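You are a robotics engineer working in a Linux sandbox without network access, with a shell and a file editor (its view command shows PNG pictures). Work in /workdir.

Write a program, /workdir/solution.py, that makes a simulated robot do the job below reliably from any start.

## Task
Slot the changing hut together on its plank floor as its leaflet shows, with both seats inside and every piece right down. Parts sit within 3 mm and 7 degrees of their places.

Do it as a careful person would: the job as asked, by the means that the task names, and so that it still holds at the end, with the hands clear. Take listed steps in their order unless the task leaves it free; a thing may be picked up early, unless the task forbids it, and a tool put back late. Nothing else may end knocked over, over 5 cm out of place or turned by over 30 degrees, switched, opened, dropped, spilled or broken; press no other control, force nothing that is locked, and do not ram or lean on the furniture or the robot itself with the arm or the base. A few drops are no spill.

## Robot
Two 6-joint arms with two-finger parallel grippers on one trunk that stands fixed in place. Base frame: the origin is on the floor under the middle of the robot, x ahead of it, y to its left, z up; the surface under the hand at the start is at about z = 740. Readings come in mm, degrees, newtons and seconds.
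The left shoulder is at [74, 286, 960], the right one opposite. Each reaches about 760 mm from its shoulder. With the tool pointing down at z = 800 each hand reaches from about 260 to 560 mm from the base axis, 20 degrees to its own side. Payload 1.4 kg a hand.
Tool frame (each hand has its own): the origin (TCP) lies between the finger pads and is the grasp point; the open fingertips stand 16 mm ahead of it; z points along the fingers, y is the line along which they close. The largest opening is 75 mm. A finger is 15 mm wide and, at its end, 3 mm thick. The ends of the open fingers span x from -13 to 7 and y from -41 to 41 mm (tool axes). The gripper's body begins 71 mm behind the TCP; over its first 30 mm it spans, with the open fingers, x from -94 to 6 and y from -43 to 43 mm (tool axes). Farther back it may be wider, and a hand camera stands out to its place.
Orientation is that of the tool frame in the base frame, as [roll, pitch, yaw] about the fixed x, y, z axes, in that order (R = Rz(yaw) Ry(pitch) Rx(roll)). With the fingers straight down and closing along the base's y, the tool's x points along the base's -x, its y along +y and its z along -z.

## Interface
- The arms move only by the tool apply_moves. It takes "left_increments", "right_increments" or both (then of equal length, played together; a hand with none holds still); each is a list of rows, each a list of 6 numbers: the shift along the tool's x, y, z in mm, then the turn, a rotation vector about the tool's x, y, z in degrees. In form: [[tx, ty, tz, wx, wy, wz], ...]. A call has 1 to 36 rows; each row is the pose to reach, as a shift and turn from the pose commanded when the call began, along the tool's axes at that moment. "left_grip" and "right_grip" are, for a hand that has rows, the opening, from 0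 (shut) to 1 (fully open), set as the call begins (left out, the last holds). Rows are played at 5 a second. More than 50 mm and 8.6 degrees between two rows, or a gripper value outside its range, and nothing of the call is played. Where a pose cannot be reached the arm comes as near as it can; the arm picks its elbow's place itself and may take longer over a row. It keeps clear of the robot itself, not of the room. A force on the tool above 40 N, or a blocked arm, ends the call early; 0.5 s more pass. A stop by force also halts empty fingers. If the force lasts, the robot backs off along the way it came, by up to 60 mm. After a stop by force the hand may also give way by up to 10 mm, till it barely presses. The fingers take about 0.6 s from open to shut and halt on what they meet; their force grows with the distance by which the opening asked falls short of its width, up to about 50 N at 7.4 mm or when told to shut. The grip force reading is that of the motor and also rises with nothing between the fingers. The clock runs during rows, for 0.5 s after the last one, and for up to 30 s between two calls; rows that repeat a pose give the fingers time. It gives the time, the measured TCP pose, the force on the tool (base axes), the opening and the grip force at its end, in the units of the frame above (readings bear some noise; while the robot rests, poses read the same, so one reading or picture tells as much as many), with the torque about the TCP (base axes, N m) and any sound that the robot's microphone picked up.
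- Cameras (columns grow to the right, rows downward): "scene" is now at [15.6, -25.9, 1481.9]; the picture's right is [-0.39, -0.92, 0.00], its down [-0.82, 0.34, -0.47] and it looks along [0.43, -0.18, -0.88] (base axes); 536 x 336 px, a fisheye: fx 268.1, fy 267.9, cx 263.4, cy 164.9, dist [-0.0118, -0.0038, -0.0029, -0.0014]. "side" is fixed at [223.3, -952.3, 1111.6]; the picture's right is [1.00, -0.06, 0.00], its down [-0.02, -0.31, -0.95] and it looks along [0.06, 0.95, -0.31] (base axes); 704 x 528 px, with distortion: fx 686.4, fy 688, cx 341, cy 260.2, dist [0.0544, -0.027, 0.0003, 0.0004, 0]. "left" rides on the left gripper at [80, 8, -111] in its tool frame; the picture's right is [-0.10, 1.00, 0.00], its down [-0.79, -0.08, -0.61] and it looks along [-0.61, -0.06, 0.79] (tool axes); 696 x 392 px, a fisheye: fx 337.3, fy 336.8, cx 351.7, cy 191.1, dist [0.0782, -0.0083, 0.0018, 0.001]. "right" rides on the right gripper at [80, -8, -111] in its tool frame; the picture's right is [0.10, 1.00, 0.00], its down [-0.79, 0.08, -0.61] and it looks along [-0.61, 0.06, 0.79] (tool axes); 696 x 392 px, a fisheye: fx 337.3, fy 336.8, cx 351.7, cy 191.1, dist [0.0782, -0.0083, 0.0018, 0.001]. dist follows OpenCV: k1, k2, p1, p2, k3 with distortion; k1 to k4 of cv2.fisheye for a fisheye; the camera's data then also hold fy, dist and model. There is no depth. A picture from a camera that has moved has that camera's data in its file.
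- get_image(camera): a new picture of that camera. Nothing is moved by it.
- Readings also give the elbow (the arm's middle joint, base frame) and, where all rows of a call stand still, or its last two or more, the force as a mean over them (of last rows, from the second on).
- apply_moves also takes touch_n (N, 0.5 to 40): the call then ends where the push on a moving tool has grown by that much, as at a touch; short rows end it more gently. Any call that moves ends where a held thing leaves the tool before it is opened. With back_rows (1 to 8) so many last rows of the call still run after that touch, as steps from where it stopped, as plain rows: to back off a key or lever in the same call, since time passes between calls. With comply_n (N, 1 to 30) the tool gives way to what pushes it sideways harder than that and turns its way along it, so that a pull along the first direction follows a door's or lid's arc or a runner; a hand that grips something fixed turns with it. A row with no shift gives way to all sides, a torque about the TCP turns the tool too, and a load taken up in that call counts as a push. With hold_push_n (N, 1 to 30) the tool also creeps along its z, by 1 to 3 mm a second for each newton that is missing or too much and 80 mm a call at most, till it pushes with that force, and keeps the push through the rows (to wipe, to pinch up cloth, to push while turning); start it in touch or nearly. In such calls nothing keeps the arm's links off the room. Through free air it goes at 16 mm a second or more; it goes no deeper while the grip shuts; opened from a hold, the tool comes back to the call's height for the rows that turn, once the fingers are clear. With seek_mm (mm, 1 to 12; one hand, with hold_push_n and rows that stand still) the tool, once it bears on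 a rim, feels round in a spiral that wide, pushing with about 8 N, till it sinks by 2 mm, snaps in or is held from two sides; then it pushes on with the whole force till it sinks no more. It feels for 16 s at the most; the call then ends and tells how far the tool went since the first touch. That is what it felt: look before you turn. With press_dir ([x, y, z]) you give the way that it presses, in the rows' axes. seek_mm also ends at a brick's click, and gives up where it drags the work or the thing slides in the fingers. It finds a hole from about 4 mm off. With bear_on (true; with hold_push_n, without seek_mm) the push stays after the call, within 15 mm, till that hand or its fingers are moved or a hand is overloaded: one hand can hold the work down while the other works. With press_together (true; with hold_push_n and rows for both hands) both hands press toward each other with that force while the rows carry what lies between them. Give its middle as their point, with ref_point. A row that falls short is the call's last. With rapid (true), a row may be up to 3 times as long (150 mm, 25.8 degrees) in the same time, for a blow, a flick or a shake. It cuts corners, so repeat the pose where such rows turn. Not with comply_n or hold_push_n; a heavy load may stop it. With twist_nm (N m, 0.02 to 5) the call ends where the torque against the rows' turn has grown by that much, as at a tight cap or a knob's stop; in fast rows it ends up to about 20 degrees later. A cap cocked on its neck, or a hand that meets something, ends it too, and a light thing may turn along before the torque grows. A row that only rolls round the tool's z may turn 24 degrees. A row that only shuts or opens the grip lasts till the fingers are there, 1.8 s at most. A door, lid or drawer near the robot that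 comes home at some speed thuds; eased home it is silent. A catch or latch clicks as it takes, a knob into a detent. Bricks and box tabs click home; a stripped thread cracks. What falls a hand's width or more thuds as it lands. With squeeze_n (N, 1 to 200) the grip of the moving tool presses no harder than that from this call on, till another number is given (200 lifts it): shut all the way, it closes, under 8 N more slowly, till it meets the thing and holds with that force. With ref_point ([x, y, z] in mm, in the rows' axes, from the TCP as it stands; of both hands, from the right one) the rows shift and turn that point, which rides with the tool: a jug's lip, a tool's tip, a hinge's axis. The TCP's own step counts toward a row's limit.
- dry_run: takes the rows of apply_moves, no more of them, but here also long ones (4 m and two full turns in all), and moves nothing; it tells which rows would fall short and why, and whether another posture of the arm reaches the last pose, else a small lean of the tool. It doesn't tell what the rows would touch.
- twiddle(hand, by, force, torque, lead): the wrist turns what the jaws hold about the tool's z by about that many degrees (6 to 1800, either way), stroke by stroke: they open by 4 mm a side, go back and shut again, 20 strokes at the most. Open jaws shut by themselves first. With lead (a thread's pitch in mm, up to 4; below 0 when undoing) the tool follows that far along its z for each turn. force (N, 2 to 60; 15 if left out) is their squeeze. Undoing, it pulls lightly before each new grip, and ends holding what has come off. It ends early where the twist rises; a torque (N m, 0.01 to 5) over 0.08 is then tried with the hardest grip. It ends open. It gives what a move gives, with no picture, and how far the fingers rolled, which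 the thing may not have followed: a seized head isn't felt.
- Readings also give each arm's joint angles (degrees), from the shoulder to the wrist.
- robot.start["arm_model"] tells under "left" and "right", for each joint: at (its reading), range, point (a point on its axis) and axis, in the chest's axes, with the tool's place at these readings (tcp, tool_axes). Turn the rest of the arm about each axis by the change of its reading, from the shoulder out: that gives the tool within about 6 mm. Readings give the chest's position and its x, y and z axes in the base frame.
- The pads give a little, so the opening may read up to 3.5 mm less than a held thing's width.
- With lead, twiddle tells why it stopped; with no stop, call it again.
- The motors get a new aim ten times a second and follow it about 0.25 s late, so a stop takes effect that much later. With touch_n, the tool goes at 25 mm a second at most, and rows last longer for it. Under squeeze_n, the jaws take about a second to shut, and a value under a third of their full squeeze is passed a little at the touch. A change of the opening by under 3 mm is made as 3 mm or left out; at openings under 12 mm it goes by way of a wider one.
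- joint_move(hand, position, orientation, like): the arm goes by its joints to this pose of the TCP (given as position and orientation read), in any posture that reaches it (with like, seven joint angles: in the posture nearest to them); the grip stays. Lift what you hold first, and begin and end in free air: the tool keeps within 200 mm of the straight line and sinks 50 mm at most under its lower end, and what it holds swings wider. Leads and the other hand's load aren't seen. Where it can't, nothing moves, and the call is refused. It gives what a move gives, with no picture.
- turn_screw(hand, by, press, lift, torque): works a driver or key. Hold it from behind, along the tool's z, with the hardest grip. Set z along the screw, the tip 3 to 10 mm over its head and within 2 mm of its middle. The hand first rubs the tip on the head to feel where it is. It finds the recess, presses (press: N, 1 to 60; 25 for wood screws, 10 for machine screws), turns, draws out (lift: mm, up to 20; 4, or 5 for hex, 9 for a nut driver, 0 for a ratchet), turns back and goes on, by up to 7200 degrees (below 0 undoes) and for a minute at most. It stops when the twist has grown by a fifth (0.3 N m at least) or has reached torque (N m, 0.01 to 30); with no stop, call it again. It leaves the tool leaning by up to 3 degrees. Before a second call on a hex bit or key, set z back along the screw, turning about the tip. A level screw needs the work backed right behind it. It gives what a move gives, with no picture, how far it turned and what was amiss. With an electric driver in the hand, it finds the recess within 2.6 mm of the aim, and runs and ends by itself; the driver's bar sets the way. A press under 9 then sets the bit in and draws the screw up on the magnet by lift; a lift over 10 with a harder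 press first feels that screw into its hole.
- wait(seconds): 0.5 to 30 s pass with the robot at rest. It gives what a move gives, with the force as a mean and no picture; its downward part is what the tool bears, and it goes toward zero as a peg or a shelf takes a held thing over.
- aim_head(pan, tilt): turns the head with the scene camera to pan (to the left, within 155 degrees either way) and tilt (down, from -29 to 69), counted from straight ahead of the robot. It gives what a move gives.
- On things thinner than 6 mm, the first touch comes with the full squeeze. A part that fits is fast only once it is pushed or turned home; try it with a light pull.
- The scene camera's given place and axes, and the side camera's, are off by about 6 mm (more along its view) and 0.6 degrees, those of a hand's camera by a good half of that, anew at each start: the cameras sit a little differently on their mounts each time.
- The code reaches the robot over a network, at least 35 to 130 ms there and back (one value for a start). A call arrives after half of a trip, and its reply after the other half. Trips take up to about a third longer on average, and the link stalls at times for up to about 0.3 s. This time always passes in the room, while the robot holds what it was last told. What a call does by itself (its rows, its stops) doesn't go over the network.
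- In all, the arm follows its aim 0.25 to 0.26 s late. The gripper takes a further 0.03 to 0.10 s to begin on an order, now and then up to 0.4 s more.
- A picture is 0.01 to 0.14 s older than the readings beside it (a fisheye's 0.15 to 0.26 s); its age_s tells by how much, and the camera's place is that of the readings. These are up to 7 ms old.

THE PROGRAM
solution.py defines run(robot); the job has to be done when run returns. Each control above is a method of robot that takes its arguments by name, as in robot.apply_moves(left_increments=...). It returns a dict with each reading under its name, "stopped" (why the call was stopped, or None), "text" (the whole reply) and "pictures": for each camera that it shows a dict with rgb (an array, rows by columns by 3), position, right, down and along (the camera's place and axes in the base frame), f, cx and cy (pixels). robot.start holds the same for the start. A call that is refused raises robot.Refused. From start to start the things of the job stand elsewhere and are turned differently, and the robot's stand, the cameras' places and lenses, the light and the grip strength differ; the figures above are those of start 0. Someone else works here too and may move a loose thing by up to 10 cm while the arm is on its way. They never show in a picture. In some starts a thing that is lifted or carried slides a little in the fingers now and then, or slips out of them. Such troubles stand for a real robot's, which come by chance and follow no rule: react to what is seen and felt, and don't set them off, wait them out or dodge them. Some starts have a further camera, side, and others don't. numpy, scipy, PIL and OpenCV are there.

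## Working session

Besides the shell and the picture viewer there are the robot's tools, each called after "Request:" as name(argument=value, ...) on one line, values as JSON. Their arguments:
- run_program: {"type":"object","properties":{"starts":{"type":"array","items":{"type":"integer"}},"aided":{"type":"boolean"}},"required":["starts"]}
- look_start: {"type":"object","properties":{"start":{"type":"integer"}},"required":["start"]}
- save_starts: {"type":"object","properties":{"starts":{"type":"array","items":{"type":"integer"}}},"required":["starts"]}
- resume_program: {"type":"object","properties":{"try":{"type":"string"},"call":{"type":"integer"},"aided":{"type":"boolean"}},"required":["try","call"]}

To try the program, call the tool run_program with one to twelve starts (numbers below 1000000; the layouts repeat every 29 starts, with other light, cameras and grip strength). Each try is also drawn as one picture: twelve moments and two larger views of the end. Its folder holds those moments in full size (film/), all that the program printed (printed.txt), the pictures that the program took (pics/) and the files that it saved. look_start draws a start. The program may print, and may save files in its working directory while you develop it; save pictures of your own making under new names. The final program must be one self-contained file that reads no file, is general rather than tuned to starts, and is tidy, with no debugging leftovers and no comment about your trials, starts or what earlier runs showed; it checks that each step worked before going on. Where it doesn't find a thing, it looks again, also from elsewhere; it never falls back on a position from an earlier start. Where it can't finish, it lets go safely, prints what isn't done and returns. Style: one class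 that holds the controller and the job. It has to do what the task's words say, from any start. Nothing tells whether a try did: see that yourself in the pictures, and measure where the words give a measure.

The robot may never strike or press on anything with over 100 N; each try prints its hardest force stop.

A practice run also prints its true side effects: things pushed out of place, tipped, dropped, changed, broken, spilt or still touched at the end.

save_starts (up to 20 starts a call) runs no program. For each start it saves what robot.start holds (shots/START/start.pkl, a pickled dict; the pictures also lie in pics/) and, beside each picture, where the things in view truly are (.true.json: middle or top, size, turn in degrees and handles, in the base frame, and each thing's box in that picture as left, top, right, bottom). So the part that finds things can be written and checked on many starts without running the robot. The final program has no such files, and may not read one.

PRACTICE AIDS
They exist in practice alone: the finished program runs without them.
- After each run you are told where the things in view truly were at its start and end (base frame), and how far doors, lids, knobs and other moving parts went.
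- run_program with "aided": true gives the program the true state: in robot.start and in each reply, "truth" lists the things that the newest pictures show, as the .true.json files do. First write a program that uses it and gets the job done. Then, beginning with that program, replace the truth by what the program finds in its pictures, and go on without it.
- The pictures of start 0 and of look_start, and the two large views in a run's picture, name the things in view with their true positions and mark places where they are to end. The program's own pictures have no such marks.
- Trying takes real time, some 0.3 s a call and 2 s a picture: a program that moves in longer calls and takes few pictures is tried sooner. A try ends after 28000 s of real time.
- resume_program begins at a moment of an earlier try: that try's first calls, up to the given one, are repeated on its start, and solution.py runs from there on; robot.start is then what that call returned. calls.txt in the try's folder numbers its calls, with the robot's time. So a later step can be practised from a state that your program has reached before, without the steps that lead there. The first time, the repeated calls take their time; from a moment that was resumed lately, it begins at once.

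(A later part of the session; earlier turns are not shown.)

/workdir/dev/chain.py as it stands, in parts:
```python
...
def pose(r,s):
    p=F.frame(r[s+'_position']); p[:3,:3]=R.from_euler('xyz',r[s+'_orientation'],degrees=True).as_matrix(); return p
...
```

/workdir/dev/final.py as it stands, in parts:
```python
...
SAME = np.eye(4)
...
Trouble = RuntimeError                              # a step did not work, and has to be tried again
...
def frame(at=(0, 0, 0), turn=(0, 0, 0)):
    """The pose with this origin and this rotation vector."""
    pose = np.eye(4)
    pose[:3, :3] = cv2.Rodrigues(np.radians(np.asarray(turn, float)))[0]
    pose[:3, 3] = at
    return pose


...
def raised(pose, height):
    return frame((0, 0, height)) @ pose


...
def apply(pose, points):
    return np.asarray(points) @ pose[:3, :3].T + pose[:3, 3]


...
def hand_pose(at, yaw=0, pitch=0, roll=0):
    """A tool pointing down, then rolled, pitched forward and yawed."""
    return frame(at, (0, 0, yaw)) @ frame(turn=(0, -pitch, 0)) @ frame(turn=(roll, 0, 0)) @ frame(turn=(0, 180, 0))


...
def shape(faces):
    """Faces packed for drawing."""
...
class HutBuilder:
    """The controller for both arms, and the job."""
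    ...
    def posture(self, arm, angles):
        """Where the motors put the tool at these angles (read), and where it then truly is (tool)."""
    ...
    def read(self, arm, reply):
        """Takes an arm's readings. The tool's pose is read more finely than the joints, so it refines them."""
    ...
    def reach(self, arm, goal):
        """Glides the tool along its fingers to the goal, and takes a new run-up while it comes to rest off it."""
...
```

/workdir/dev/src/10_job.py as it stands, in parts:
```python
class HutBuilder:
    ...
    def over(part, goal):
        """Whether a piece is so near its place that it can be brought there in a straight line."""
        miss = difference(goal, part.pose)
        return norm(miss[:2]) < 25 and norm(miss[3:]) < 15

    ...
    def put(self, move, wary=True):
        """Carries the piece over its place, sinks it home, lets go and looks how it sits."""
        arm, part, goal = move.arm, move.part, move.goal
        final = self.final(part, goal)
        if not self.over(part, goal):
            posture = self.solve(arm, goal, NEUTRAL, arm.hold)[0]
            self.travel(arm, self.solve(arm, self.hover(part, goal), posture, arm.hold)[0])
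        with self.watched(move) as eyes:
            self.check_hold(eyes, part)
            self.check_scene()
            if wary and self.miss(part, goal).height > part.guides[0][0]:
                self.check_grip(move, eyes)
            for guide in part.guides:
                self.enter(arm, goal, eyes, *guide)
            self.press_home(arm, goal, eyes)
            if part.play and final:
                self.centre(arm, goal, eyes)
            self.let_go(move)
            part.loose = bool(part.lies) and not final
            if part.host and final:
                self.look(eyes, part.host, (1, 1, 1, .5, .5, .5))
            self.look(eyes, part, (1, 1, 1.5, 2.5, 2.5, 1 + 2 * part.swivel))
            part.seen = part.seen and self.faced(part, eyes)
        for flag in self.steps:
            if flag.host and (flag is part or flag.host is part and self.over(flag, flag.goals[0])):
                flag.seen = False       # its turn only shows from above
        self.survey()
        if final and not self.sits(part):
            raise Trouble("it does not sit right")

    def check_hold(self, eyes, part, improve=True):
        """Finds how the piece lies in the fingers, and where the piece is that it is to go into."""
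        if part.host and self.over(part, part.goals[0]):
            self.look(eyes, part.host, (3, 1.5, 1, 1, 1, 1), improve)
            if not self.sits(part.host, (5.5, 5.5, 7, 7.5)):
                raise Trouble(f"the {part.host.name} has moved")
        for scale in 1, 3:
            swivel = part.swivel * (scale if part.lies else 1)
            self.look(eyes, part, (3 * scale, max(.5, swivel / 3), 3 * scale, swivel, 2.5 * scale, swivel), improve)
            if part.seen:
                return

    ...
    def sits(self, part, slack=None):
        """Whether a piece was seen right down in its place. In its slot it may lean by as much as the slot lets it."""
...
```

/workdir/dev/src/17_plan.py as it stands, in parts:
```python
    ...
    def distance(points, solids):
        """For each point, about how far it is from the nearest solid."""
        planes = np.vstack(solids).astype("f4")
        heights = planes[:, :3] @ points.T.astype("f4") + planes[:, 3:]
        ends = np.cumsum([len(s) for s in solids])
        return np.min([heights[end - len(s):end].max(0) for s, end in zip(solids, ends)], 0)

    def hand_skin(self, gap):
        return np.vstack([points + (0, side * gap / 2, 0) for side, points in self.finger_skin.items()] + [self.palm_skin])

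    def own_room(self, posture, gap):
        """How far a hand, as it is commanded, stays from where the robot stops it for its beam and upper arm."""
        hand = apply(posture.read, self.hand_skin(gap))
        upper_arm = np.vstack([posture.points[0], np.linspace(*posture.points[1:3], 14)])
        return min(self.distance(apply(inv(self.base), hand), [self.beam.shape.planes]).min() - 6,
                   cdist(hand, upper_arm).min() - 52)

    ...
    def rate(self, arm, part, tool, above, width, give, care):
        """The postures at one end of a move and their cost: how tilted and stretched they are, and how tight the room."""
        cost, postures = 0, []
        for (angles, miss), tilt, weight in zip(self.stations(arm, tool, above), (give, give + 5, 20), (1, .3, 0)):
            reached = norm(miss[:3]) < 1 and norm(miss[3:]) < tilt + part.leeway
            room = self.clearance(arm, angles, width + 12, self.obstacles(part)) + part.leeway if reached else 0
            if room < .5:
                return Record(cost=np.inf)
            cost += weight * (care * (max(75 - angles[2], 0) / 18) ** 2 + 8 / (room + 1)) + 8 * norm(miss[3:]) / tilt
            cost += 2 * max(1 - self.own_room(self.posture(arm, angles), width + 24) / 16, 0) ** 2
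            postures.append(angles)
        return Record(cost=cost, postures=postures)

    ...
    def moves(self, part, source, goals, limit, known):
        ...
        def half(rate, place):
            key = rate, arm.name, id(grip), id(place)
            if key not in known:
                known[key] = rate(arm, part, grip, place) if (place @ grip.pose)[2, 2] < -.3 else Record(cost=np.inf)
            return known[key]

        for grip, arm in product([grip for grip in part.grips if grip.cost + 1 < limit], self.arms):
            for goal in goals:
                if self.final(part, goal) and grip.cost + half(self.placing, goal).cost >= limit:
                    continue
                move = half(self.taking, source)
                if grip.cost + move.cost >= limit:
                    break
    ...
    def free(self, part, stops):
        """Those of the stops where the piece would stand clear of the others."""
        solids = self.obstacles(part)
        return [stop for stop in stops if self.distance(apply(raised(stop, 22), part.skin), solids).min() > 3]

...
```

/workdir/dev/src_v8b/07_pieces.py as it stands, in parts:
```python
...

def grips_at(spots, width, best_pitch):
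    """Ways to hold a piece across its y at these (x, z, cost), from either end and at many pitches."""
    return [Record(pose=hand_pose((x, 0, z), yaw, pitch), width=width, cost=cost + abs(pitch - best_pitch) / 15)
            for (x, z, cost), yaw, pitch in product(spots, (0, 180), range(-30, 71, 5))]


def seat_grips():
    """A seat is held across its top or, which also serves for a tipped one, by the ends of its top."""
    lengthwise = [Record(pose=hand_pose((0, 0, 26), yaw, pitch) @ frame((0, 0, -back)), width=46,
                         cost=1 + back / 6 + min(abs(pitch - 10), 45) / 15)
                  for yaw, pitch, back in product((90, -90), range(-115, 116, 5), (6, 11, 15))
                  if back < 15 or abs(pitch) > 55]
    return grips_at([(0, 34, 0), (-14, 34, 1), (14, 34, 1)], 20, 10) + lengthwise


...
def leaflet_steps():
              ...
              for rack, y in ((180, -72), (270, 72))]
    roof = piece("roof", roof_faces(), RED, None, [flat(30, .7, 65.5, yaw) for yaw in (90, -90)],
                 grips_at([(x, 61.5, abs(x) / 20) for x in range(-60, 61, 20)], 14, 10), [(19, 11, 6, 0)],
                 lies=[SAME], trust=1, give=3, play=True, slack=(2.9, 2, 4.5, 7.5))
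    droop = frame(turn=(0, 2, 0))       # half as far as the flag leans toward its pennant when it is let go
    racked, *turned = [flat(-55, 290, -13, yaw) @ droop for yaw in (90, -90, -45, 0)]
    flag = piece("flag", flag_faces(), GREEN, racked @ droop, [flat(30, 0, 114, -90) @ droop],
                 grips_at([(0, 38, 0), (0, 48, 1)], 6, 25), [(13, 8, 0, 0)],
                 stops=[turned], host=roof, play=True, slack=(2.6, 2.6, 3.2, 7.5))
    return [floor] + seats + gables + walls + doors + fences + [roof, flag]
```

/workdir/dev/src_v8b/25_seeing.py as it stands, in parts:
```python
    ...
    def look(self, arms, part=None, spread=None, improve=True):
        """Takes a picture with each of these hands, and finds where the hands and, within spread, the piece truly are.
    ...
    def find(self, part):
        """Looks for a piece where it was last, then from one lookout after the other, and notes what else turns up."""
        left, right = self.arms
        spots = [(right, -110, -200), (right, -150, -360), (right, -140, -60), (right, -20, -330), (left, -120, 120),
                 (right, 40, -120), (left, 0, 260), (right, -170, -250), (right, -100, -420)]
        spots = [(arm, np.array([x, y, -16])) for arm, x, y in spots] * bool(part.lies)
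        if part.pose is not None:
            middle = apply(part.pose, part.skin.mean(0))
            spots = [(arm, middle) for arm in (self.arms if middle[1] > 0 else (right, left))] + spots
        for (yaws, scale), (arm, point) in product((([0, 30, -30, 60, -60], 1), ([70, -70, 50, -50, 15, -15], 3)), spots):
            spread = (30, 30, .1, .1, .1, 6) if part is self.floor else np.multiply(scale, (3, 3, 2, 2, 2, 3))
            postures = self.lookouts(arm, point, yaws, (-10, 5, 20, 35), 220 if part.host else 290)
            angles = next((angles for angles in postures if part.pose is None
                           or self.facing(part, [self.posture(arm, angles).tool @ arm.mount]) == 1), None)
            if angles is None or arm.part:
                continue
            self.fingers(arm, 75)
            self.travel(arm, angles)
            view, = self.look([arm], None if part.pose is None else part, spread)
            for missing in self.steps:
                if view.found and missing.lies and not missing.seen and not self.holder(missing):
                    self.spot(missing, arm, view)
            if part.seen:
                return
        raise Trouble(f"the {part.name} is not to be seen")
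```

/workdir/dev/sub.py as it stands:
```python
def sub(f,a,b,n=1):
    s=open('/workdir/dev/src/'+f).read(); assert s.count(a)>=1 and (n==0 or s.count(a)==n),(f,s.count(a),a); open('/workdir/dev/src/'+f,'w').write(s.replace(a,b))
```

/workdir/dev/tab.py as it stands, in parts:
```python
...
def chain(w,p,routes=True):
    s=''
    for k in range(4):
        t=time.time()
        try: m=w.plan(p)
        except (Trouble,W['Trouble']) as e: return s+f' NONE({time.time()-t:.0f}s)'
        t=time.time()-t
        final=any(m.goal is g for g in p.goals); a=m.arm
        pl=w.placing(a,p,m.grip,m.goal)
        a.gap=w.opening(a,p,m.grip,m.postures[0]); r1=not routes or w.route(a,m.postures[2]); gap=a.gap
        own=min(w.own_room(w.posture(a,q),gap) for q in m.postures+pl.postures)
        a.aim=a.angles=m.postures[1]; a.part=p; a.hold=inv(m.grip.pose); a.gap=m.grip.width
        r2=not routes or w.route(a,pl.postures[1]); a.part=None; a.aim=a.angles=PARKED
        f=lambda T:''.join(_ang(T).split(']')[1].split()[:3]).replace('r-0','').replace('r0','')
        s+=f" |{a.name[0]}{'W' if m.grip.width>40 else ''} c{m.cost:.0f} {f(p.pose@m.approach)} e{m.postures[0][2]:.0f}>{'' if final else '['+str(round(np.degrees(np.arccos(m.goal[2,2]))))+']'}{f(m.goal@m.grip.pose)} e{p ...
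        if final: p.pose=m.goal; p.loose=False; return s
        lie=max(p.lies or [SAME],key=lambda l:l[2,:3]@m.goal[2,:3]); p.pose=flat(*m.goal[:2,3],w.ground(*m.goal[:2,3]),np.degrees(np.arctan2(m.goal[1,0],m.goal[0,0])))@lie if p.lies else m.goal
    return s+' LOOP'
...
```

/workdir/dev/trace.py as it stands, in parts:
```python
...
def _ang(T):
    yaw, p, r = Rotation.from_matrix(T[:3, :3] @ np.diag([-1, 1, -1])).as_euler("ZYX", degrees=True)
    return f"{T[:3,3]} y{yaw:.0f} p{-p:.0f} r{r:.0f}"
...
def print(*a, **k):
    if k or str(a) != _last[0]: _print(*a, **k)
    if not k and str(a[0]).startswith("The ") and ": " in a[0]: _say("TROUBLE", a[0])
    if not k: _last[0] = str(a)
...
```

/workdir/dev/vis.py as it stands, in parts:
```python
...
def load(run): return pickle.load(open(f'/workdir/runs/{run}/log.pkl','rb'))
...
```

```bash
cd /workdir; python3 - <<'E'
import sys; sys.path.insert(0,'/workdir/dev')
from sub import sub
sub('10_job.py','''    def check_hold(self, eyes, part, improve=True):
        """Finds how the piece lies in the fingers, and where the piece is that it is to go into."""
        if part.host and self.over(part, part.goals[0]):
            self.look(eyes, part.host, (3, 1.5, 1, 1, 1, 1), improve)
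            if not self.sits(part.host, (5.5, 5.5, 7, 7.5)):
                raise Trouble(f"the {part.host.name} has moved")
        for scale in 1, 3:
            swivel = part.swivel * (scale if part.lies else 1)
            self.look(eyes, part, (3 * scale, max(.5, swivel / 3), 3 * scale, swivel, 2.5 * scale, swivel), improve)
''','''    def check_hold(self, eyes, part, hanging=True):
        """Finds how the piece lies in the fingers, and where the piece is that it is to go into.

        A pole only shows how far it has slid while it hangs free.
        """
        if part.host and self.over(part, part.goals[0]):
            self.look(eyes, part.host, (3, 1.5, 1, 1, 1, 1), hanging)
            if not self.sits(part.host, (5.5, 5.5, 7, 7.5)):
                raise Trouble(f"the {part.host.name} has moved")
        for scale in (1, 3) if hanging or not part.host else (.05,):
            swivel = part.swivel * (scale if part.lies else 1)
            self.look(eyes, part, (3 * scale, max(.5, swivel / 3), 3 * scale, swivel, 2.5 * scale, swivel), hanging)
''')
sub('10_job.py','''            part.loose = bool(part.lies) and not final
''','''            part.loose = bool(part.lies) and not final
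            if part.play:       # nothing holds it up
                part.pose = raised(part.pose, goal[2, 3] - part.pose[2, 3])
''')
sub('25_seeing.py','''            spread = (30, 30, .1, .1, .1, 6) if part is self.floor else np.multiply(scale, (3, 3, 2, 2, 2, 3))
''','''            spread = np.multiply(scale, (.4, .4, .4, 2, 2, 3) if part.host and scale == 1 else (3, 3, 2, 2, 2, 3))
            if part is self.floor:
                spread = 30, 30, .1, .1, .1, 6
''')
sub('07_pieces.py','slack=(2.6, 2.6, 3.2, 7.5)','slack=(2.6, 2.6, 3.7, 7.5)')
E
dev/build.sh; dev/t.sh 029_start66 30 420 'vantage|XXX' 230
```

```text
33 route right -> [-123.7 -144.8 143.9] y20 p10 r0 top 280
38 mount right True [77.2 -8.0 -106.7]
38 look#9 c13 r .90/453,.99/611
38 FIND seat
40 route right -> [-123.8 -192.0 146.0] y0 p-10 r0 top 146
43 look#12 c16 r .97/437,1.00/541
43 spot seat [-137.0 -250.8 -16.1 0 0 176.3]
43 spot seat [-141.2 -370.9 -14.4 -13.8 -114.2 124.9]
43 spot roof [-38.4 -245.0 -16.0 .3 0 90.1]
43 PLAN c16 seat right final=False cost .7 w20 from [-137.0 -250.8 17.9] y-4 p-0 r-0 to [-44.9 .1 34.0] y-60 p-0 r0
62 route right -> [-137.0 -250.8 77.9] y-4 p-0 r-0 top 147
64 look#15 c19 r .99/180,1.00/488 | .97/63 moved [-.7 .3 -.4 .1 .1 .2] togoal [-171.6 205.0 -16.5 .1 .1 56.5]
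68 glide c20 e142 off [-1.1 .9 .4]
71 glide c21 e144 off [-2.6 .2 .4]
73 glide c22 e142 off [-1.3 1.3 -1.0]
76 glide c23 e144 off [-2.5 .3 .6]
80 shut c24 gap 19.7
81 shut c25 gap 19.0
84 glide c27 e141 off [-.3 .8 -.4] togoal [-170.4 204.7 11.1 .3 -.1 57.0]
84 route right -> [-44.8 .2 62.5] y-60 p-0 r0 top 119
100 look#27 c32 l 1.00/95,.84/144 r .99/289,.94/1940 | 1.00/78 inhand [-.9 -.1 -1.6 -.7 .1 0] togoal [-5.5 2.3 26.9 -.6 .5 .2]
104 glide c33 e84 off [.5 -2.4 -.5] togoal [-2.5 .9 25.5 .3 .2 0]
107 glide c34 e86 off [.6 -1.1 -.4] togoal [-1.4 0 4.1 -.1 .1 0]
112 shake c35 e86 off [.8 1.5 3.2] togoal [1.0 -1.5 .7 -.2 -.2 .1]
112 look#31 c37 l 1.00/89,.86/149 r 1.00/258,.93/2103 | 1.00/70 inhand [.3 0 -.6 .3 .4 0] togoal [.6 -.9 1.4 .2 -.6 -.1]
120 shake c38 e87 off [-.3 1.2 7.3] togoal [1.5 -.3 1.3 -.1 -.6 .1]
120 look#33 c40 l 1.00/88,.85/140 r 1.00/265,.94/2095 | .96/70 inhand [.1 0 -.1 0 -.1 -.1] togoal [1.7 -.2 1.4 0 -.6 .2]
127 glide c43 e81 off [-1.5 -.7 -2.7]
127 look#37 c45 l 1.00/105,.86/142 r .99/321,.92/1834 | .80/70 moved [.3 .1 -.3 -.1 1.0 -.4] togoal [1.3 -.3 1.4 -.1 .2 -.3]
135 PLAN c46 seat left final=True cost 0 w20 from [-45.7 .4 35.4] y-60 p10 r0 to [49.8 34.1 23.0] y-90 p10 r0
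141 route right -> [-93.2 -512.4 273.8] y-35 p22 r-3 top 274
147 route left -> [-51.0 9.5 94.4] y-60 p10 r0 top 281
152 look#42 c50 l 1.00/294,.94/1563 | .99/72 moved [.7 -.2 .2 .1 -.2 .7] togoal [-33.1 95.6 12.6 .1 0 30.3]
156 glide c51 e111 off [-.6 .3 -.5]
159 glide c52 e111 off [-.6 .4 -.5]
163 shut c53 gap 19.7
164 shut c54 gap 19.0
167 glide c56 e111 off [-2.5 1.1 -2.6] togoal [-28.1 101.5 37.6 .2 -.5 30.0]
167 route left -> [49.8 34.6 50.5] y-90 p10 r0 top 86
182 look#52 c61 r 1.00/249,.96/530 l 1.00/179,.97/1668 | .86/98 inhand [-1.2 -.6 1.3 -.1 .6 2.0] togoal [.8 1.7 25.2 -.2 -1.8 -2.1]
185 glide c62 e92 off [-3.2 2.4 -4.9] togoal [2.8 3.5 21.1 .6 -.6 0]
188 glide c63 e94 off [-1.9 1.0 7.2] togoal [1.2 1.8 11.7 -.1 -.2 0]
194 shake c64 e93 off [-.4 1.0 13.9] togoal [1.4 .4 11.4 0 -.5 .6]
194 look#56 c66 r .99/244,.97/505 l 1.00/173,.95/1786 | .76/99 inhand [-.1 .3 -.2 -.8 1.3 -1.9] togoal [2.7 .1 12.1 -.4 -1.9 2.7]
198 glide c68 e92 off [-2.4 1.6 -2.1] togoal [4.4 2.8 23.3 0 -2.3 2.8]
200 glide c69 e93 off [-2.5 2.2 -4.5] togoal [2.5 2.7 21.5 .5 -.5 .1]
200 look#60 c71 r 1.00/238,.97/528 l 1.00/181,.96/1719 | .83/89 inhand [-.2 -.2 .3 .8 -.8 .9] togoal [1.3 3.2 20.8 1.0 .3 -1.0]
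204 glide c72 e92 off [1.4 -.3 -1.5] togoal [-2.1 -1.5 24.5 .1 .2 0]
207 glide c73 e93 off [-.5 .8 5.4] togoal [-1.0 .5 9.9 .2 .2 0]
220 shake c75 e94 off [-1.0 .4 0] togoal [-1.3 .8 2.0 0 0 -.1]
224 shake c76 e94 off [-.9 .2 3.2] togoal [-1.3 .6 .7 -.3 -.1 -.1]
224 look#66 c78 r .99/234,.95/521 l 1.00/158,.95/1927 | .84/74 inhand [0 .4 .4 3.0 -.3 -.4] togoal [-.6 1.3 .7 2.8 .3 -.1]
231 glide c81 e91 off [-1.3 .6 -2.1]
231 look#70 c83 r 1.00/234,.95/491 l 1.00/196,.98/1495 | 1.00/95 moved [-.5 -.5 -.5 -.5 1.5 .8] togoal [-.7 .7 .3 2.3 1.8 .8]
238 DONE seat 201 floor [-.4 .3 0 0 0 0]
238 PLAN c84 seat right final=False cost 6.5 w46 from [-147.1 -394.7 2.9] y76 p-5 r0 to [-57.7 21.5 25.2] y-60 p-5 r-0
267 route left -> [-92.5 385.2 281.8] y38 p27 r-1 top 282
273 route right -> [-135.7 -392.3 59.2] y76 p-5 r10 top 274
279 look#75 c88 r .68/305,.00/0 | .98/92 moved [.3 -.5 .3 -1.1 .4 .9] togoal [-269.0 -2.0 -274.2 -1.5 -135.4 11.1]
282 !! 89 None ["right hand out of reach, approached as far as the arm can: row 6 (row 6: the arm would meet the robot's body; short by 4.0 mm and 0 degrees)"]
283 glide c91 e151 off [0 0 0]
284 !! 92 None ["right hand out of reach, approached as far as the arm can: row 1 (row 1: the arm would meet the robot's body; short by 5.0 mm and 0 degrees)"]
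291 glide c97 e142 off [-.8 0 -1.5]
291 TROUBLE The seat: the right arm stopped short (out of reach).
291 FIND seat
292 route right -> [-173.0 -390.9 197.5] y30 p-10 r0 top 197
296 look#87 c100 r 1.00/194,.00/0 | .98/47 moved [-1.5 .6 -1.2 -1.1 .1 -.2] togoal [-267.1 -1.3 -274.5 -1.8 -135.4 9.8]
296 PLAN c100 seat right final=False cost 8.0 w46 from [-146.1 -394.7 1.7] y76 p-3 r-1 to [-57.7 21.5 25.2] y-60 p-5 r-0
324 route right -> [-135.9 -394.2 58.4] y76 p-3 r9 top 193
328 look#90 c103 r .71/292,.00/0 | 1.00/87 moved [1.5 -1.4 1.2 .6 0 -.6] togoal [-269.0 -2.8 -274.1 -.8 -135.3 10.2]
331 glide c104 e151 off [-1.5 -.6 1.2]
333 !! 105 None ["right hand out of reach, approached as far as the arm can: row 3 (row 3: the arm would meet the robot's body; short by 5.0 mm and 0 degrees)"]
339 glide c110 e143 off [.2 -.1 .2]
339 TROUBLE The seat: the right arm stopped short (out of reach).
339 FIND seat
341 route right -> [-173.0 -390.8 198.2] y30 p-10 r0 top 198
345 look#100 c113 r 1.00/218,.00/0 | .98/46 moved [-.9 .9 -1.0 -1.0 -.1 1.0] togoal [-267.7 -1.9 -274.2 -2.5 -135.6 9.5]
345 PLAN c113 seat right final=False cost 6.5 w46 from [-146.5 -393.5 2.0] y76 p-8 r-1 to [-57.0 20.4 25.0] y-60 p-10 r-0
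372 route right -> [-135.6 -388.5 58.3] y76 p-8 r9 top 195
376 look#103 c116 r .70/303,.00/0 | .91/96 moved [1.2 -.1 .9 .8 -.3 -1.2] togoal [-269.2 -1.9 -274.0 -.7 -135.7 9.9]
379 glide c117 e150 off [-2.2 1.6 -.1]
380 !! 118 None ["right hand out of reach, approached as far as the arm can: row 4 (row 4: the arm would meet the robot's body; short by 4.0 mm and 0 degrees)"]
382 glide c120 e150 off [0 0 0]
387 glide c123 e142 off [-.1 -.3 -.7]
387 TROUBLE The seat: something is in the fingers' way.
387 FIND seat
389 route right -> [-173.1 -390.8 197.3] y30 p-10 r0 top 197
392 look#113 c126 r 1.00/194,.00/0 | 1.00/46 moved [-2.0 .3 -1.2 -.5 .3 -.1] togoal [-266.9 -1.6 -274.5 -.9 -135.5 9.2]
392 PLAN c126 seat right final=False cost 9.5 w46 from [-145.7 -394.7 1.9] y76 p-3 r0 to [-57.7 21.5 25.2] y-60 p-5 r-0
420 route right -> [-134.7 -394.6 58.4] y76 p-3 r10 top 194
```

```bash
cd /workdir; cat > /tmp/body.py <<'E'
import sys,glob,re
exec(open('/workdir/dev/vis.py').read().split("if __name__")[0])
for d in sorted(glob.glob('runs/0[1-9]*')):
    try: tr=open(d+'/trace.txt').read()
    except Exception: continue
    hits=[(int(m[1]),m[2],int(m[3]),m[4]) for m in re.finditer(r'!! (\d+) None \["(\w+) hand out of reach.*?\(row (\d+): the arm would meet the robot\'s body; short by ([\d.]+)',tr)]
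    if not hits: continue
    try: L=load(d[5:])
    except Exception: continue
    b=HutBuilder(Record(start=L['start'])); b.base=b.beam.pose=SAME
    calls={e['n']:e for e in L['log'] if e['kind']=='call'}
    for n,hand,row,short in hits[:6]:
        arm=b.arms[hand=='right']; b.read(arm,calls[n]['r']); po=b.posture(arm,arm.angles)
        H=b.hand_skin(arm.gap); P=apply(po.read,H); D=b.distance(P,[b.beam.shape.planes]); U=np.vstack([po.points[0],np.linspace(*po.points[1:3],14)]); C=cdist(P,U)
        print(d[5:],n,hand,'row',row,'short',short,'gap',arm.gap,'tcp',_ang(po.read) if 0 else po.read[:3,3],'q',arm.angles.round(),'beam',round(D.min(),1),H[D.argmin()],'upper',round(C.min(),1))
E
python3 /tmp/body.py | cut -c1-230
```

```text
014_start36 248 right row 17 short 21.0 gap 75.1 tcp [ 113.5  -52.6 1001.6] q [ 82.0  -4.0 102.0  84.0 110.0 105.0] beam 122.9 [  6.0 -38.0  16.0] upper 172.1
014_start36 253 right row 17 short 20.0 gap 75.1 tcp [ 112.9  -53.1 1002.5] q [ 82.0  -4.0 102.0  85.0 110.0 105.0] beam 123.8 [  6.0 -38.0  16.0] upper 171.8
014_start36 257 right row 17 short 21.0 gap 75.1 tcp [ 115.6  -50.6 1002.9] q [ 82.0  -3.0 101.0  85.0 111.0 106.0] beam 124.2 [  6.0 -38.0  16.0] upper 172.4
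014_start36 262 right row 17 short 21.0 gap 75.1 tcp [ 113.5  -54.2 1002.3] q [ 82.0  -4.0 102.0  85.0 110.0 105.0] beam 123.7 [  6.0 -38.0  16.0] upper 171.4
014_start36 267 right row 17 short 20.0 gap 75.1 tcp [ 112.7  -53.7 1002.2] q [ 82.0  -4.0 102.0  85.0 110.0 105.0] beam 123.6 [  6.0 -38.0  16.0] upper 171.2
014_start36 271 right row 17 short 21.0 gap 75.1 tcp [ 115.2  -52.6 1003.3] q [ 82.0  -4.0 102.0  85.0 111.0 106.0] beam 124.4 [  6.0 -38.0  16.0] upper 171.7
016_start39 71 right row 1 short 4.0 gap 74.9 tcp [ 286.3 -154.4  830.8] q [  50.0    3.0  142.0   28.0  103.0 -102.0] beam 2.8 [-93.7  61.8 -59.9] upper 171.8
016_start39 75 right row 1 short 5.0 gap 74.9 tcp [ 286.7 -154.8  830.1] q [  50.0    4.0  142.0   28.0  103.0 -102.0] beam 2.7 [-93.7  61.8 -59.9] upper 171.7
016_start40 19 left row 7 short 4.0 gap 58.0 tcp [ 196.1 -139.6  795.5] q [ 62.0  47.0  86.0  45.0  74.0 101.0] beam 8.4 [ 6.0 33.2  6.2] upper 249.2
016_start40 24 left row 9 short 8.0 gap 58.0 tcp [ 194.0 -142.6  797.2] q [ 62.0  47.0  86.0  44.0  73.0 101.0] beam 6.3 [ 6.0 33.2  6.2] upper 249.7
016_start40 70 right row 9 short 5.0 gap 32.5 tcp [ 180.2 -288.9  778.8] q [ -6.0  26.0 138.0  43.0  91.0  40.0] beam 3.0 [  6.0 -20.4  -1.2] upper 108.8
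018_start34 226 left row 4 short 7.0 gap 39.0 tcp [275.3  92.9 844.2] q [  63.0    4.0  143.0   21.0  111.0 -115.0] beam 0.2 [-94.0 -52.0 -61.0] upper 170.5
018_start34 310 left row 17 short 7.0 gap 2.7 tcp [282.9  97.8 834.9] q [  62.0    6.0  144.0   18.0  112.0 -115.0] beam 2.4 [-94.0 -52.0 -70.7] upper 171.2
018_start34 317 left row 17 short 4.0 gap 2.7 tcp [296.5  91.3 810.7] q [  61.0   15.0  144.0    8.0  115.0 -115.0] beam 9.9 [-94.0 -52.0 -80.3] upper 180.4
018_start34 328 left row 5 short 5.0 gap 2.7 tcp [296.4  91.4 810.2] q [  61.0   15.0  144.0    8.0  115.0 -115.0] beam 9.8 [-94.0 -52.0 -80.3] upper 180.1
018_start34 337 left row 33 short 7.0 gap 2.7 tcp [296.8  92.6 811.8] q [  61.0   14.0  145.0    7.0  114.0 -115.0] beam 9.9 [-94.0 -52.0 -80.3] upper 178.3
018_start34 339 left row 1 short 4.0 gap 2.7 tcp [296.8  92.6 811.9] q [  61.0   14.0  145.0    7.0  114.0 -115.0] beam 10.0 [-94.0 -52.0 -80.3] upper 178.0
018_start52 219 right row 3 short 7.0 gap 33.3 tcp [291.4 297.8 813.9] q [  77.0   78.0   27.0   51.0  107.0 -109.0] beam 8.0 [-94.0 -52.0 -80.3] upper 244.1
018_start52 221 right row 3 short 7.0 gap 33.3 tcp [290.8 297.6 814.9] q [  77.0   78.0   27.0   51.0  107.0 -110.0] beam 7.3 [-94.0 -52.0 -80.3] upper 243.9
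018_start52 223 right row 3 short 4.0 gap 33.3 tcp [292.0 303.4 822.7] q [  77.0   79.0   24.0   51.0  107.0 -110.0] beam 9.5 [-94.0 -47.0 -80.3] upper 243.2
018_start52 231 right row 6 short 3.0 gap 14.8 tcp [274.7 284.8 826.2] q [  78.0   71.0   38.0   49.0  108.0 -109.0] beam -2.1 [-94.0   7.4 -80.3] upper 245.9
018_start69 19 left row 8 short 7.0 gap 58.0 tcp [ 195.4 -140.5  791.3] q [ 62.0  48.0  86.0  44.0  74.0 101.0] beam 7.8 [ 6.0 33.2  6.2] upper 249.9
018_start69 45 right row 1 short 3.0 gap 36.0 tcp [ 187.6 -301.2  777.7] q [ -2.0  16.0 145.0  36.0 100.0  47.0] beam 5.5 [  6.0 -52.0 -61.0] upper 112.4
018_start69 47 right row 1 short 7.0 gap 36.0 tcp [ 185.9 -300.9  777.8] q [ -2.0  16.0 145.0  37.0 100.0  47.0] beam 4.2 [  6.0 -52.0 -61.0] upper 111.7
018_start69 49 right row 1 short 9.0 gap 36.0 tcp [ 185.7 -300.9  777.8] q [ -2.0  16.0 145.0  37.0 100.0  47.0] beam 4.0 [  6.0 -52.0 -61.0] upper 111.6
018_start69 51 right row 1 short 9.0 gap 36.0 tcp [ 185.7 -300.9  777.8] q [ -2.0  16.0 145.0  37.0 100.0  47.0] beam 4.1 [  6.0 -52.0 -61.0] upper 111.6
018_start69 53 right row 1 short 9.0 gap 36.0 tcp [ 185.6 -300.9  777.8] q [ -2.0  16.0 145.0  37.0 100.0  47.0] beam 4.0 [  6.0 -52.0 -61.0] upper 111.6
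029_start66 89 right row 6 short 4.0 gap 58.1 tcp [ 210.6 -321.5  784.7] q [  6.0   6.0 151.0  32.0  88.0 -70.0] beam 6.0 [  6.0  52.1 -47.9] upper 122.2
029_start66 92 right row 1 short 5.0 gap 58.1 tcp [ 211.7 -321.3  784.7] q [  6.0   6.0 151.0  32.0  88.0 -70.0] beam 6.8 [  6.0  52.1 -47.9] upper 122.9
029_start66 105 right row 3 short 5.0 gap 58.1 tcp [ 211.9 -322.5  774.8] q [  5.0   9.0 151.0  29.0  88.0 -70.0] beam 6.9 [  6.0  52.1 -47.9] upper 127.3
029_start66 118 right row 4 short 4.0 gap 58.1 tcp [ 209.5 -320.2  768.9] q [  9.0  13.0 150.0  28.0  91.0 -66.0] beam 6.5 [  6.0  52.1 -47.9] upper 129.6
029_start66 130 right row 7 short 3.0 gap 58.1 tcp [ 211.7 -322.3  779.8] q [  5.0   7.0 151.0  30.0  88.0 -71.0] beam 6.6 [  6.0  52.1 -47.9] upper 124.8
029_start66 133 right row 1 short 4.0 gap 58.1 tcp [ 211.9 -322.2  779.5] q [  5.0   7.0 151.0  30.0  88.0 -71.0] beam 6.6 [  6.0  52.1 -47.9] upper 125.0
```

```bash
cd /workdir; cat dev/seats.py | head -30; (python3 dev/tab.py 'seat' 4 7 8 > /tmp/w0.txt &  python3 dev/tab.py 'seat' 11 15 23 > /tmp/w1.txt; wait); cat /tmp/w0.txt /tmp/w1.txt
python3 - <<'E'
import sys; sys.path.insert(0,'/workdir/dev')
from sub import sub
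sub('17_plan.py','''            cost += 2 * max(1 - self.own_room(self.posture(arm, angles), width + 24) / 16, 0) ** 2
''','''            squeeze = max(1 - self.own_room(self.posture(arm, angles), width + 24) / 16, 0)
            cost += (2 * squeeze ** 2 + 10 * max(squeeze - .8, 0)) * (1 + len(part.troubles))
''')
E
dev/build.sh;(python3 dev/tab.py 'seat' 4 7 8 > /tmp/w0.txt &  python3 dev/tab.py 'seat' 11 15 23 > /tmp/w1.txt; wait); cat /tmp/w0.txt /tmp/w1.txt
```

```text
# seats.py [N...]: plans the seats of layouts, with true places
import sys,os,time
args=sys.argv[1:]; sys.argv=['x','0']
exec(open('/workdir/dev/mock.py').read().split("if __name__")[0])
exec(open('/workdir/dev/final.py').read())
def world(n):
    w=Mock(n).w
    for a in w.arms: a.errors[:]=0; a.aim=a.angles=PARKED; a.gap=30; w.update(a)
    for p in w.parts: p.seen=True
    return w
def chain(w,p):
    s=''
    for k in range(4):
        t=time.time()
        try: m=w.plan(p)
        except (Trouble,W['Trouble']) as e: return s+f' NONE({time.time()-t:.0f}s)'
        final=any(m.goal is g for g in p.goals); a=m.arm
        a.gap=w.opening(a,p,m.grip,m.postures[0]); r1=w.route(a,m.postures[2]); gap=a.gap
        a.aim=a.angles=m.postures[1]; a.part=p; a.hold=inv(m.grip.pose); a.gap=m.grip.width
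        r2=w.route(a,list(w.stations(a,m.goal@m.grip.pose,w.hover(p,m.goal)@m.grip.pose))[1][0]); a.part=None; a.aim=a.angles=PARKED
        f=lambda T:' '.join(_ang(T).split(']')[1].split()[:3])
        s+=f" | {a.name[0]} w{m.grip.width}/{gap:.0f} c{m.cost:.0f} {f(p.pose@m.approach)} -> {'' if final else (m.goal[:2,3].round().tolist(),round(np.degrees(np.arccos(m.goal[2,2]))))} {f(m.goal@m.grip.pose)}{'' if r1 else ' NOWAY1'}{'' if r2 else ' NOWAY2'} {time.time()-t:.0f}s"
        if final: p.pose=m.goal; p.loose=False; return s
        lie=max(p.lies or [SAME],key=lambda l:l[2,:3]@m.goal[2,:3]); p.pose=flat(*m.goal[:2,3],w.ground(*m.goal[:2,3]),np.degrees(np.arctan2(m.goal[1,0],m.goal[0,0])))@lie if p.lies else m.goal
    return s+' LOOP'
if __name__=='__main__':
  for n in map(int,args or range(29)):
    w=world(n)
    for p in w.steps[:2]: print(n,(inv(w.base)@p.pose)[:2,3].round(),chain(w,p),flush=True)
4 [360 -80]  SEA |rW c9 y-19p-5 e152>y0p-5 e62 o3 13s  SEA |rW c10 y13p-15 e144>y0p-15 e60 o6 11s
7 [360 -30]  SEA |r c5 y-79p10r-10 e150>y90p10 e72  SEA |rW c13 y5p-25 e136>[0]y90p-25 e63 o1 31s |r c2 y0p10 e105>y90p10 e89
8 [360  70]  SEA |r c2 y-3p0 e142>[0]y-60p-0 e85 |l c2 y-60p10 e113>y-90p10 e96  SEA |rW c17 y76p-5r10 e150>[85]y90p-5 e64 o4 24s |lW c8 y-90p-25 e69>[12]y-60p48 e152 L2 25s |l c2 y-150p10 e113>y-90p10 e83
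11 [360  70]  SEA |r c8 y-51p-15 e148>[0]y150p-15 e77 o2 13s |l c2 y-30p10 e113>y-90p10 e96  SEA |r c12 y-51p-5r-20 e143>[0]y-60p-5 e89 o6 28s |l c2 y-60p10 e113>y-90p10 e83
15 [360  20]  SEA |lW c5 y23p-0 e82>y0p-0 e73  SEA |r c6 y16p-10 e142>[0]y0p-10 e67 o8 11s |r c2 y0p10 e93>y90p10 e78
23 [360  70]  SEA |l c2 y28p0 e104>y-90p-0 e89  SEA |r c10 y-46p-10r-10 e137>[0]y180p-10 e97 o3 28s |l c2 y0p10 e113>y-90p10 e83
4 [360 -80]  SEA |rW c9 y-19p-5 e152>y0p-5 e62 o3 13s  SEA |rW c10 y13p-15 e144>y0p-15 e60 o6 12s
7 [360 -30]  SEA |r c5 y-79p10r-10 e150>y90p10 e72 8s  SEA |rW c12 y5p-30 e132>[0]y120p-30 e81 o1 32s |r c2 y30p10 e105>y90p10 e89
8 [360  70]  SEA |r c2 y-3p0 e142>[0]y-60p-0 e85 |l c2 y-60p10 e113>y-90p10 e96  SEA |rW c20 y76p-5r10 e150>[85]y90p-5 e64 o4 24s |lW c8 y-90p-25 e69>[12]y-60p48 e152 L2 25s |l c2 y-150p10 e113>y-90p10 e83
11 [360  70]  SEA |r c9 y-51p-5r-10 e140>[0]y150p-5 e79 o4 13s |l c2 y-30p10 e113>y-90p10 e96  SEA |r c12 y-51p-5r-20 e143>[0]y-60p-5 e89 o6 27s |l c2 y-60p10 e113>y-90p10 e83
15 [360  20]  SEA |lW c5 y23p-0 e82>y0p-0 e73 9s  SEA |r c6 y16p-10 e142>[0]y0p-10 e67 o8 12s |r c2 y0p10 e93>y90p10 e78
23 [360  70]  SEA |l c2 y28p0 e104>y-90p-0 e89  SEA |r c10 y-46p-10r-10 e137>[0]y180p-10 e97 o3 29s |l c2 y0p10 e113>y-90p10 e83
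```

```bash
cd /workdir; python3 - <<'E'
import sys; sys.path.insert(0,'/workdir/dev')
from sub import sub
sub('07_pieces.py','''    """A seat is held across its top or, which also serves for a tipped one, by the ends of its top."""
''','''    """A seat is held across its top or by the ends of its top; a tipped one by these ends, or by its top and foot."""
''')
sub('07_pieces.py','''    return grips_at([(0, 34, 0), (-14, 34, 1), (14, 34, 1)], 20, 10) + lengthwise
''','''    sideways = [grip for turn in (90, -90)
                for grip in grips_at([(0, 12, 1), (-10, 12, 2), (10, 12, 2)], 28, 10, frame((0, 0, 14), (turn, 0, 0)))]
    return grips_at([(0, 34, 0), (-14, 34, 1), (14, 34, 1)], 20, 10) + lengthwise + sideways
''')
sub('07_pieces.py','''def grips_at(spots, width, best_pitch):
    """Ways to hold a piece across its y at these (x, z, cost), from either end and at many pitches."""
    return [Record(pose=hand_pose((x, 0, z), yaw, pitch), width=width, cost=cost + abs(pitch - best_pitch) / 15)
''','''def grips_at(spots, width, best_pitch, axes=SAME):
    """Ways to hold a piece across the y of these axes at these (x, z, cost), from either end and at many pitches."""
    return [Record(pose=axes @ hand_pose((x, 0, z), yaw, pitch), width=width, cost=cost + abs(pitch - best_pitch) / 15)
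''')
E
sed -i "s/'W' if m.grip.width>40 else ''/'W' if m.grip.width>40 else 'S' if m.grip.width==28 else ''/" dev/tab.py
dev/build.sh;(python3 dev/tab.py 'seat' 8 9 > /tmp/w0.txt &  python3 dev/tab.py 'seat' 10 26 > /tmp/w1.txt; wait); cat /tmp/w0.txt /tmp/w1.txt; grep -h -E "PLAN.*seat|TROUBLE.*seat|DONE seat" runs/0*_start37/trace.txt runs/0*_start38/trace.txt runs/0*_start39/trace.txt runs/0*_start55/trace.txt runs/029_start68/trace.txt runs/027_start67/trace.txt | cut -c1-170 | tail -50
```

```text
8 [360  70]  SEA |r c2 y-3p0 e142>[0]y-60p-0 e85 |l c2 y-60p10 e113>y-90p10 e96  SEA |rS c10 y-15p-10r-5 e142>[85]y-1p-10r-5 e50 o9 162s |lW c8 y-90p-25 e69>[12]y-60p48 e152 L2 167s |l c2 y-150p10 e113>y-90p10 e83
9 [410 -80]  SEA |rW c9 y-8p-15 e135>[12]y60p58 e151 L2 27s |r c2 y-30p10 e104>y90p10 e68  SEA |r c2 y-16p0 e139>y-90p-0 e89
10 [ 460 -130]  SEA |r c3 y-2p0 e132>y-90p-0 e66  SEA |rW c8 y-113p35 e132>[12]y120p-38 e91 12s |r c2 y30p10 e98>y-90p10 e70
26 [410 -30]  SEA |r c2 y41p-0 e145>[0]y0p-0 e82 9s |r c3 y0p20 e104>y90p20 e66  SEA |rW c9 y-106p5 e132>[85]y90p5 e95 206s |rW c9 y-90p-30 e125>[0]y60p55 e144 14s |r c2 y-30p10 e94>y90p10 e73
[   32|  74] PLAN c14 seat left final=True cost 3.5 w46 from [-136.8 -247.2   19.9] y-94 p20 r-0 to [46.4 35.0 25.3] y-0 p20 r-0 (9.6s)
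[  252| 605] TROUBLE The seat: it does not slip in.
[  386| 988] TROUBLE The seat: it does not sit right.
[  386| 989] PLAN c182 seat left final=True cost 0.0 w20 from [52.6 30.0 24.3] y-97 p-1 r-3 to [51.4 35.8 20.0] y-90 p10 r0 (0.6s)
[  461|1191] DONE seat 434 floor [ 1.0  1.8  0.0  0.0  0.0 -1.3]
[  461|1199] PLAN c212 seat right final=False cost 6.5 w46 from [-147.4 -395.8    3.1] y76 p-0 r0 to [-56.4  25.6  25.3] y-61 p-0 r0 (7.6s)
[  541|1321] PLAN c239 seat left final=False cost 5.8 w46 from [-60.0  33.3  18.5] y-61 p30 r1 to [-45.8   4.0  35.2] y-124 p-43 r0 (4.0s)
[  606|1419] PLAN c262 seat left final=True cost 0.0 w20 from [-45.0   8.0  31.2] y-36 p10 r0 to [ 47.0 -34.1  20.0] y-94 p10 r0 (0.4s)
[  664|1507] DONE seat 204 floor [-0.6  3.9  0.0  0.0  0.0 -4.0]
[   45|  78] PLAN c20 seat right final=True cost 1.3 w20 from [-175.5 -328.2   14.9] y-17 p-10 r0 to [50.0 35.3 20.0] y-90 p-10 r0 (1.7s)
[  112| 192] DONE seat 85 floor [-0.5  0.1  0.0  0.0  0.0  0.0]
[  112| 204] TROUBLE The seat: no hand can take it to its place.
[  112| 214] TROUBLE The seat: no hand can take it to its place.
[  112| 226] TROUBLE The seat: no hand can take it to its place.
[  112| 237] TROUBLE The seat: no hand can take it to its place.
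[   31|  59] PLAN c14 seat right final=True cost 0.7 w20 from [-168.2 -199.7   16.6] y-2 p-0 r-0 to [50.2 35.0 20.0] y-90 p-0 r0 (0.2s)
[  105| 177] DONE seat 78 floor [-0.8  0.0  0.0  0.0  0.0  0.1]
[  105| 183] PLAN c40 seat right final=False cost 5.0 w46 from [-180.9 -385.3   -5.3] y65 p-20 r0 to [-155.7  -48.1   -0.1] y-30 p-20 r-0 (5.5s)
[  182| 286] PLAN c68 seat right final=False cost 5.8 w46 from [-159.5  -46.4    4.1] y150 p-12 r-0 to [-49.3   0.2  32.1] y0 p63 r-0 (1.2s)
[  194| 293] TROUBLE The seat: the right arm stopped short (out of reach).
[  194| 296] PLAN c72 seat right final=False cost 6.5 w46 from [-160.2  -46.0    8.0] y150 p-12 r-0 to [-52.8   0.2  34.0] y0 p63 r-0 (2.5s)
[  200| 301] TROUBLE The seat: the right arm stopped short (out of reach).
[  200| 307] PLAN c76 seat right final=False cost 7.3 w46 from [-158.6  -47.1    9.6] y149 p-10 r-3 to [-49.6   0.1  32.1] y0 p63 r-0 (6.1s)
[  274| 432] PLAN c105 seat right final=True cost 0.0 w20 from [-44.0  -0.2  31.0] y88 p11 r3 to [ 49.8 -34.8  20.0] y-90 p10 r0 (0.3s)
[  332| 520] DONE seat 227 floor [-1.0 -0.1  0.0  0.0  0.0  0.1]
[   37| 117] PLAN c14 seat right final=True cost 1.3 w20 from [-180.3 -233.6   20.9] y41 p5 r-0 to [50.1 21.0 23.0] y90 p5 r0 (10.7s)
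[  112| 203] DONE seat 80 floor [-0.4  0.0  0.0  0.0  0.0 -0.1]
[  112| 207] PLAN c38 seat right final=False cost 5.8 w46 from [ -93.9 -386.7   -1.5] y-105 p20 r-0 to [-45.3  22.3  20.6] y90 p20 r-0 (3.7s)
[  185| 294] PLAN c65 seat right final=True cost 5.5 w46 from [-42.8  32.5  19.3] y89 p-34 r-1 to [ 41.8 -34.6  22.1] y0 p50 r-0 (1.3s)
[  265| 437] DONE seat 153 floor [ 4.5  1.9  0.0  0.0  0.0 -0.8]
[   40| 123] PLAN c16 seat right final=True cost 0.7 w20 from [-168.3 -199.7   19.6] y-2 p-0 r-0 to [50.2 35.0 23.0] y-90 p-0 r0 (21.4s)
[  127| 267] DONE seat 91 floor [-0.8  0.5  0.0  0.0  0.0  0.1]
[  127| 334] PLAN c44 seat right final=False cost 6.5 w46 from [-181.9 -387.0    4.5] y65 p-0 r0 to [-45.8  26.4  25.3] y-90 p0 r-0 (66.6s)
[  229| 467] PLAN c69 seat right final=False cost 6.5 w46 from [-46.0  31.0  22.9] y91 p-19 r0 to [-50.9   3.6  36.2] y-30 p53 r0 (19.9s)
[  311| 572] PLAN c95 seat right final=True cost 0.0 w20 from [-44.4   0.7  34.6] y62 p10 r0 to [ 50.3 -34.9  23.0] y-90 p10 r-0 (11.1s)
[  400| 698] DONE seat 274 floor [-0.9  0.5  0.0  0.0  0.0  0.1]grep: runs/027_start67/trace.txt: No such file or directory
```

```bash
cd /workdir; python3 - <<'E'
import sys; sys.path.insert(0,'/workdir/dev')
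from sub import sub
sub('07_pieces.py','''    sideways = [grip for turn in (90, -90)
                for grip in grips_at([(0, 12, 1), (-10, 12, 2), (10, 12, 2)], 28, 10, frame((0, 0, 14), (turn, 0, 0)))]
''','''    sideways = [grip for turn in (90, -90) for grip in grips_at([(0, 12, 2)], 28, 10, frame((0, 0, 14), (turn, 0, 0)))]
''')
sub('17_plan.py','''                known[key] = rate(arm, part, grip, place) if (place @ grip.pose)[2, 2] < -.3 else Record(cost=np.inf)
            return known[key]

        for grip, arm in product([grip for grip in part.grips if grip.cost + 1 < limit], self.arms):
            for goal in goals:
''','''                known[key] = rate(arm, part, grip, place)
            return known[key]

        def downward(place):
            return place[2] @ grip.pose[:, 2] < -.3

        for grip, arm in product([grip for grip in part.grips if grip.cost + 1 < limit], self.arms):
            for goal in filter(downward, goals * bool(downward(source))):
''')
E
dev/build.sh;(python3 dev/tab.py 'seat' 8 9 > /tmp/w0.txt &  python3 dev/tab.py 'seat' 10 26 > /tmp/w1.txt; wait); cat /tmp/w0.txt /tmp/w1.txt
```

```text
8 [360  70]  SEA |r c2 y-3p0 e142>[0]y-60p-0 e85 |l c2 y-60p10 e113>y-90p10 e96  SEA |rS c11 y-15p-10r-5 e142>[85]y-1p-10r-5 e50 o9 36s |lW c8 y-90p-25 e69>[12]y-60p48 e152 L2 36s |l c2 y-150p10 e113>y-90p10 e83
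9 [410 -80]  SEA |rW c9 y-8p-15 e135>[12]y60p58 e151 L2 11s |r c2 y-30p10 e104>y90p10 e68  SEA |r c2 y-16p0 e139>y-90p-0 e89
10 [ 460 -130]  SEA |r c3 y-2p0 e132>y-90p-0 e66  SEA |rW c8 y-113p35 e132>[12]y120p-38 e91 |r c2 y30p10 e98>y-90p10 e70
26 [410 -30]  SEA |r c2 y41p-0 e145>[0]y0p-0 e82 9s |r c3 y0p20 e104>y90p20 e66  SEA |rW c9 y-106p5 e132>[85]y90p5 e95 47s |rW c9 y-90p-30 e125>[0]y60p55 e144 |r c2 y-30p10 e94>y90p10 e73
```

```bash
cd /workdir; grep -n -E "TROUBLE|PULL" runs/029_start{88,72,64,70,61,68,75,78}/trace.txt | cut -c1-140; awk '/PLAN.*plain wall/{p=1} p{print} /DONE plain/{exit}' runs/029_start88/trace.txt > /tmp/x.txt; head -1 /tmp/x.txt | cut -c1-20; tail -1 /tmp/x.txt | cut -c1-20
```

```text
runs/029_start88/trace.txt:16:[   40| 135] PULL [  68.0 -245.0   37.0] y-90 p20 r0
runs/029_start88/trace.txt:157:[  548|1012] TROUBLE The plain wall: it is no longer where it was seen.
runs/029_start88/trace.txt:231:[  810|1680] TROUBLE The plain wall: it does not sit right.
runs/029_start88/trace.txt:243:[  869|1790] TROUBLE The plain wall: the fingers missed it.
runs/029_start88/trace.txt:426:[ 1492|2806] TROUBLE The flag: the roof has moved.
runs/029_start88/trace.txt:430:[ 1513|2888] TROUBLE The flag: the roof has moved.
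runs/029_start72/trace.txt:325:[ 1152|2105] TROUBLE The roof: the right arm has no clear way.
runs/029_start72/trace.txt:378:[ 1331|2408] TROUBLE The flag: it does not sit right.
runs/029_start72/trace.txt:424:[ 1476|2872] TROUBLE The flag: it does not sit right.
runs/029_start64/trace.txt:45:[  153| 315] TROUBLE The seat: it is no longer where it was seen.
runs/029_start64/trace.txt:397:[ 1322|2515] TROUBLE The flag: it does not sit right.
runs/029_start70/trace.txt:214:[  721|1366] TROUBLE The purple door: it does not sit right.
runs/029_start70/trace.txt:354:[ 1168|2059] TROUBLE The flag: the roof has moved.
runs/029_start61/trace.txt:16:[   40| 124] PULL [  68.0 -245.0   37.0] y90 p20 r0
runs/029_start68/trace.txt:413:[ 1450|2596] TROUBLE The flag: it does not sit right.
runs/029_start75/trace.txt:342:[ 1134|2028] TROUBLE The flag: it does not sit right.
[  505| 987] PLAN c1
[  876|1795] DONE pl
```

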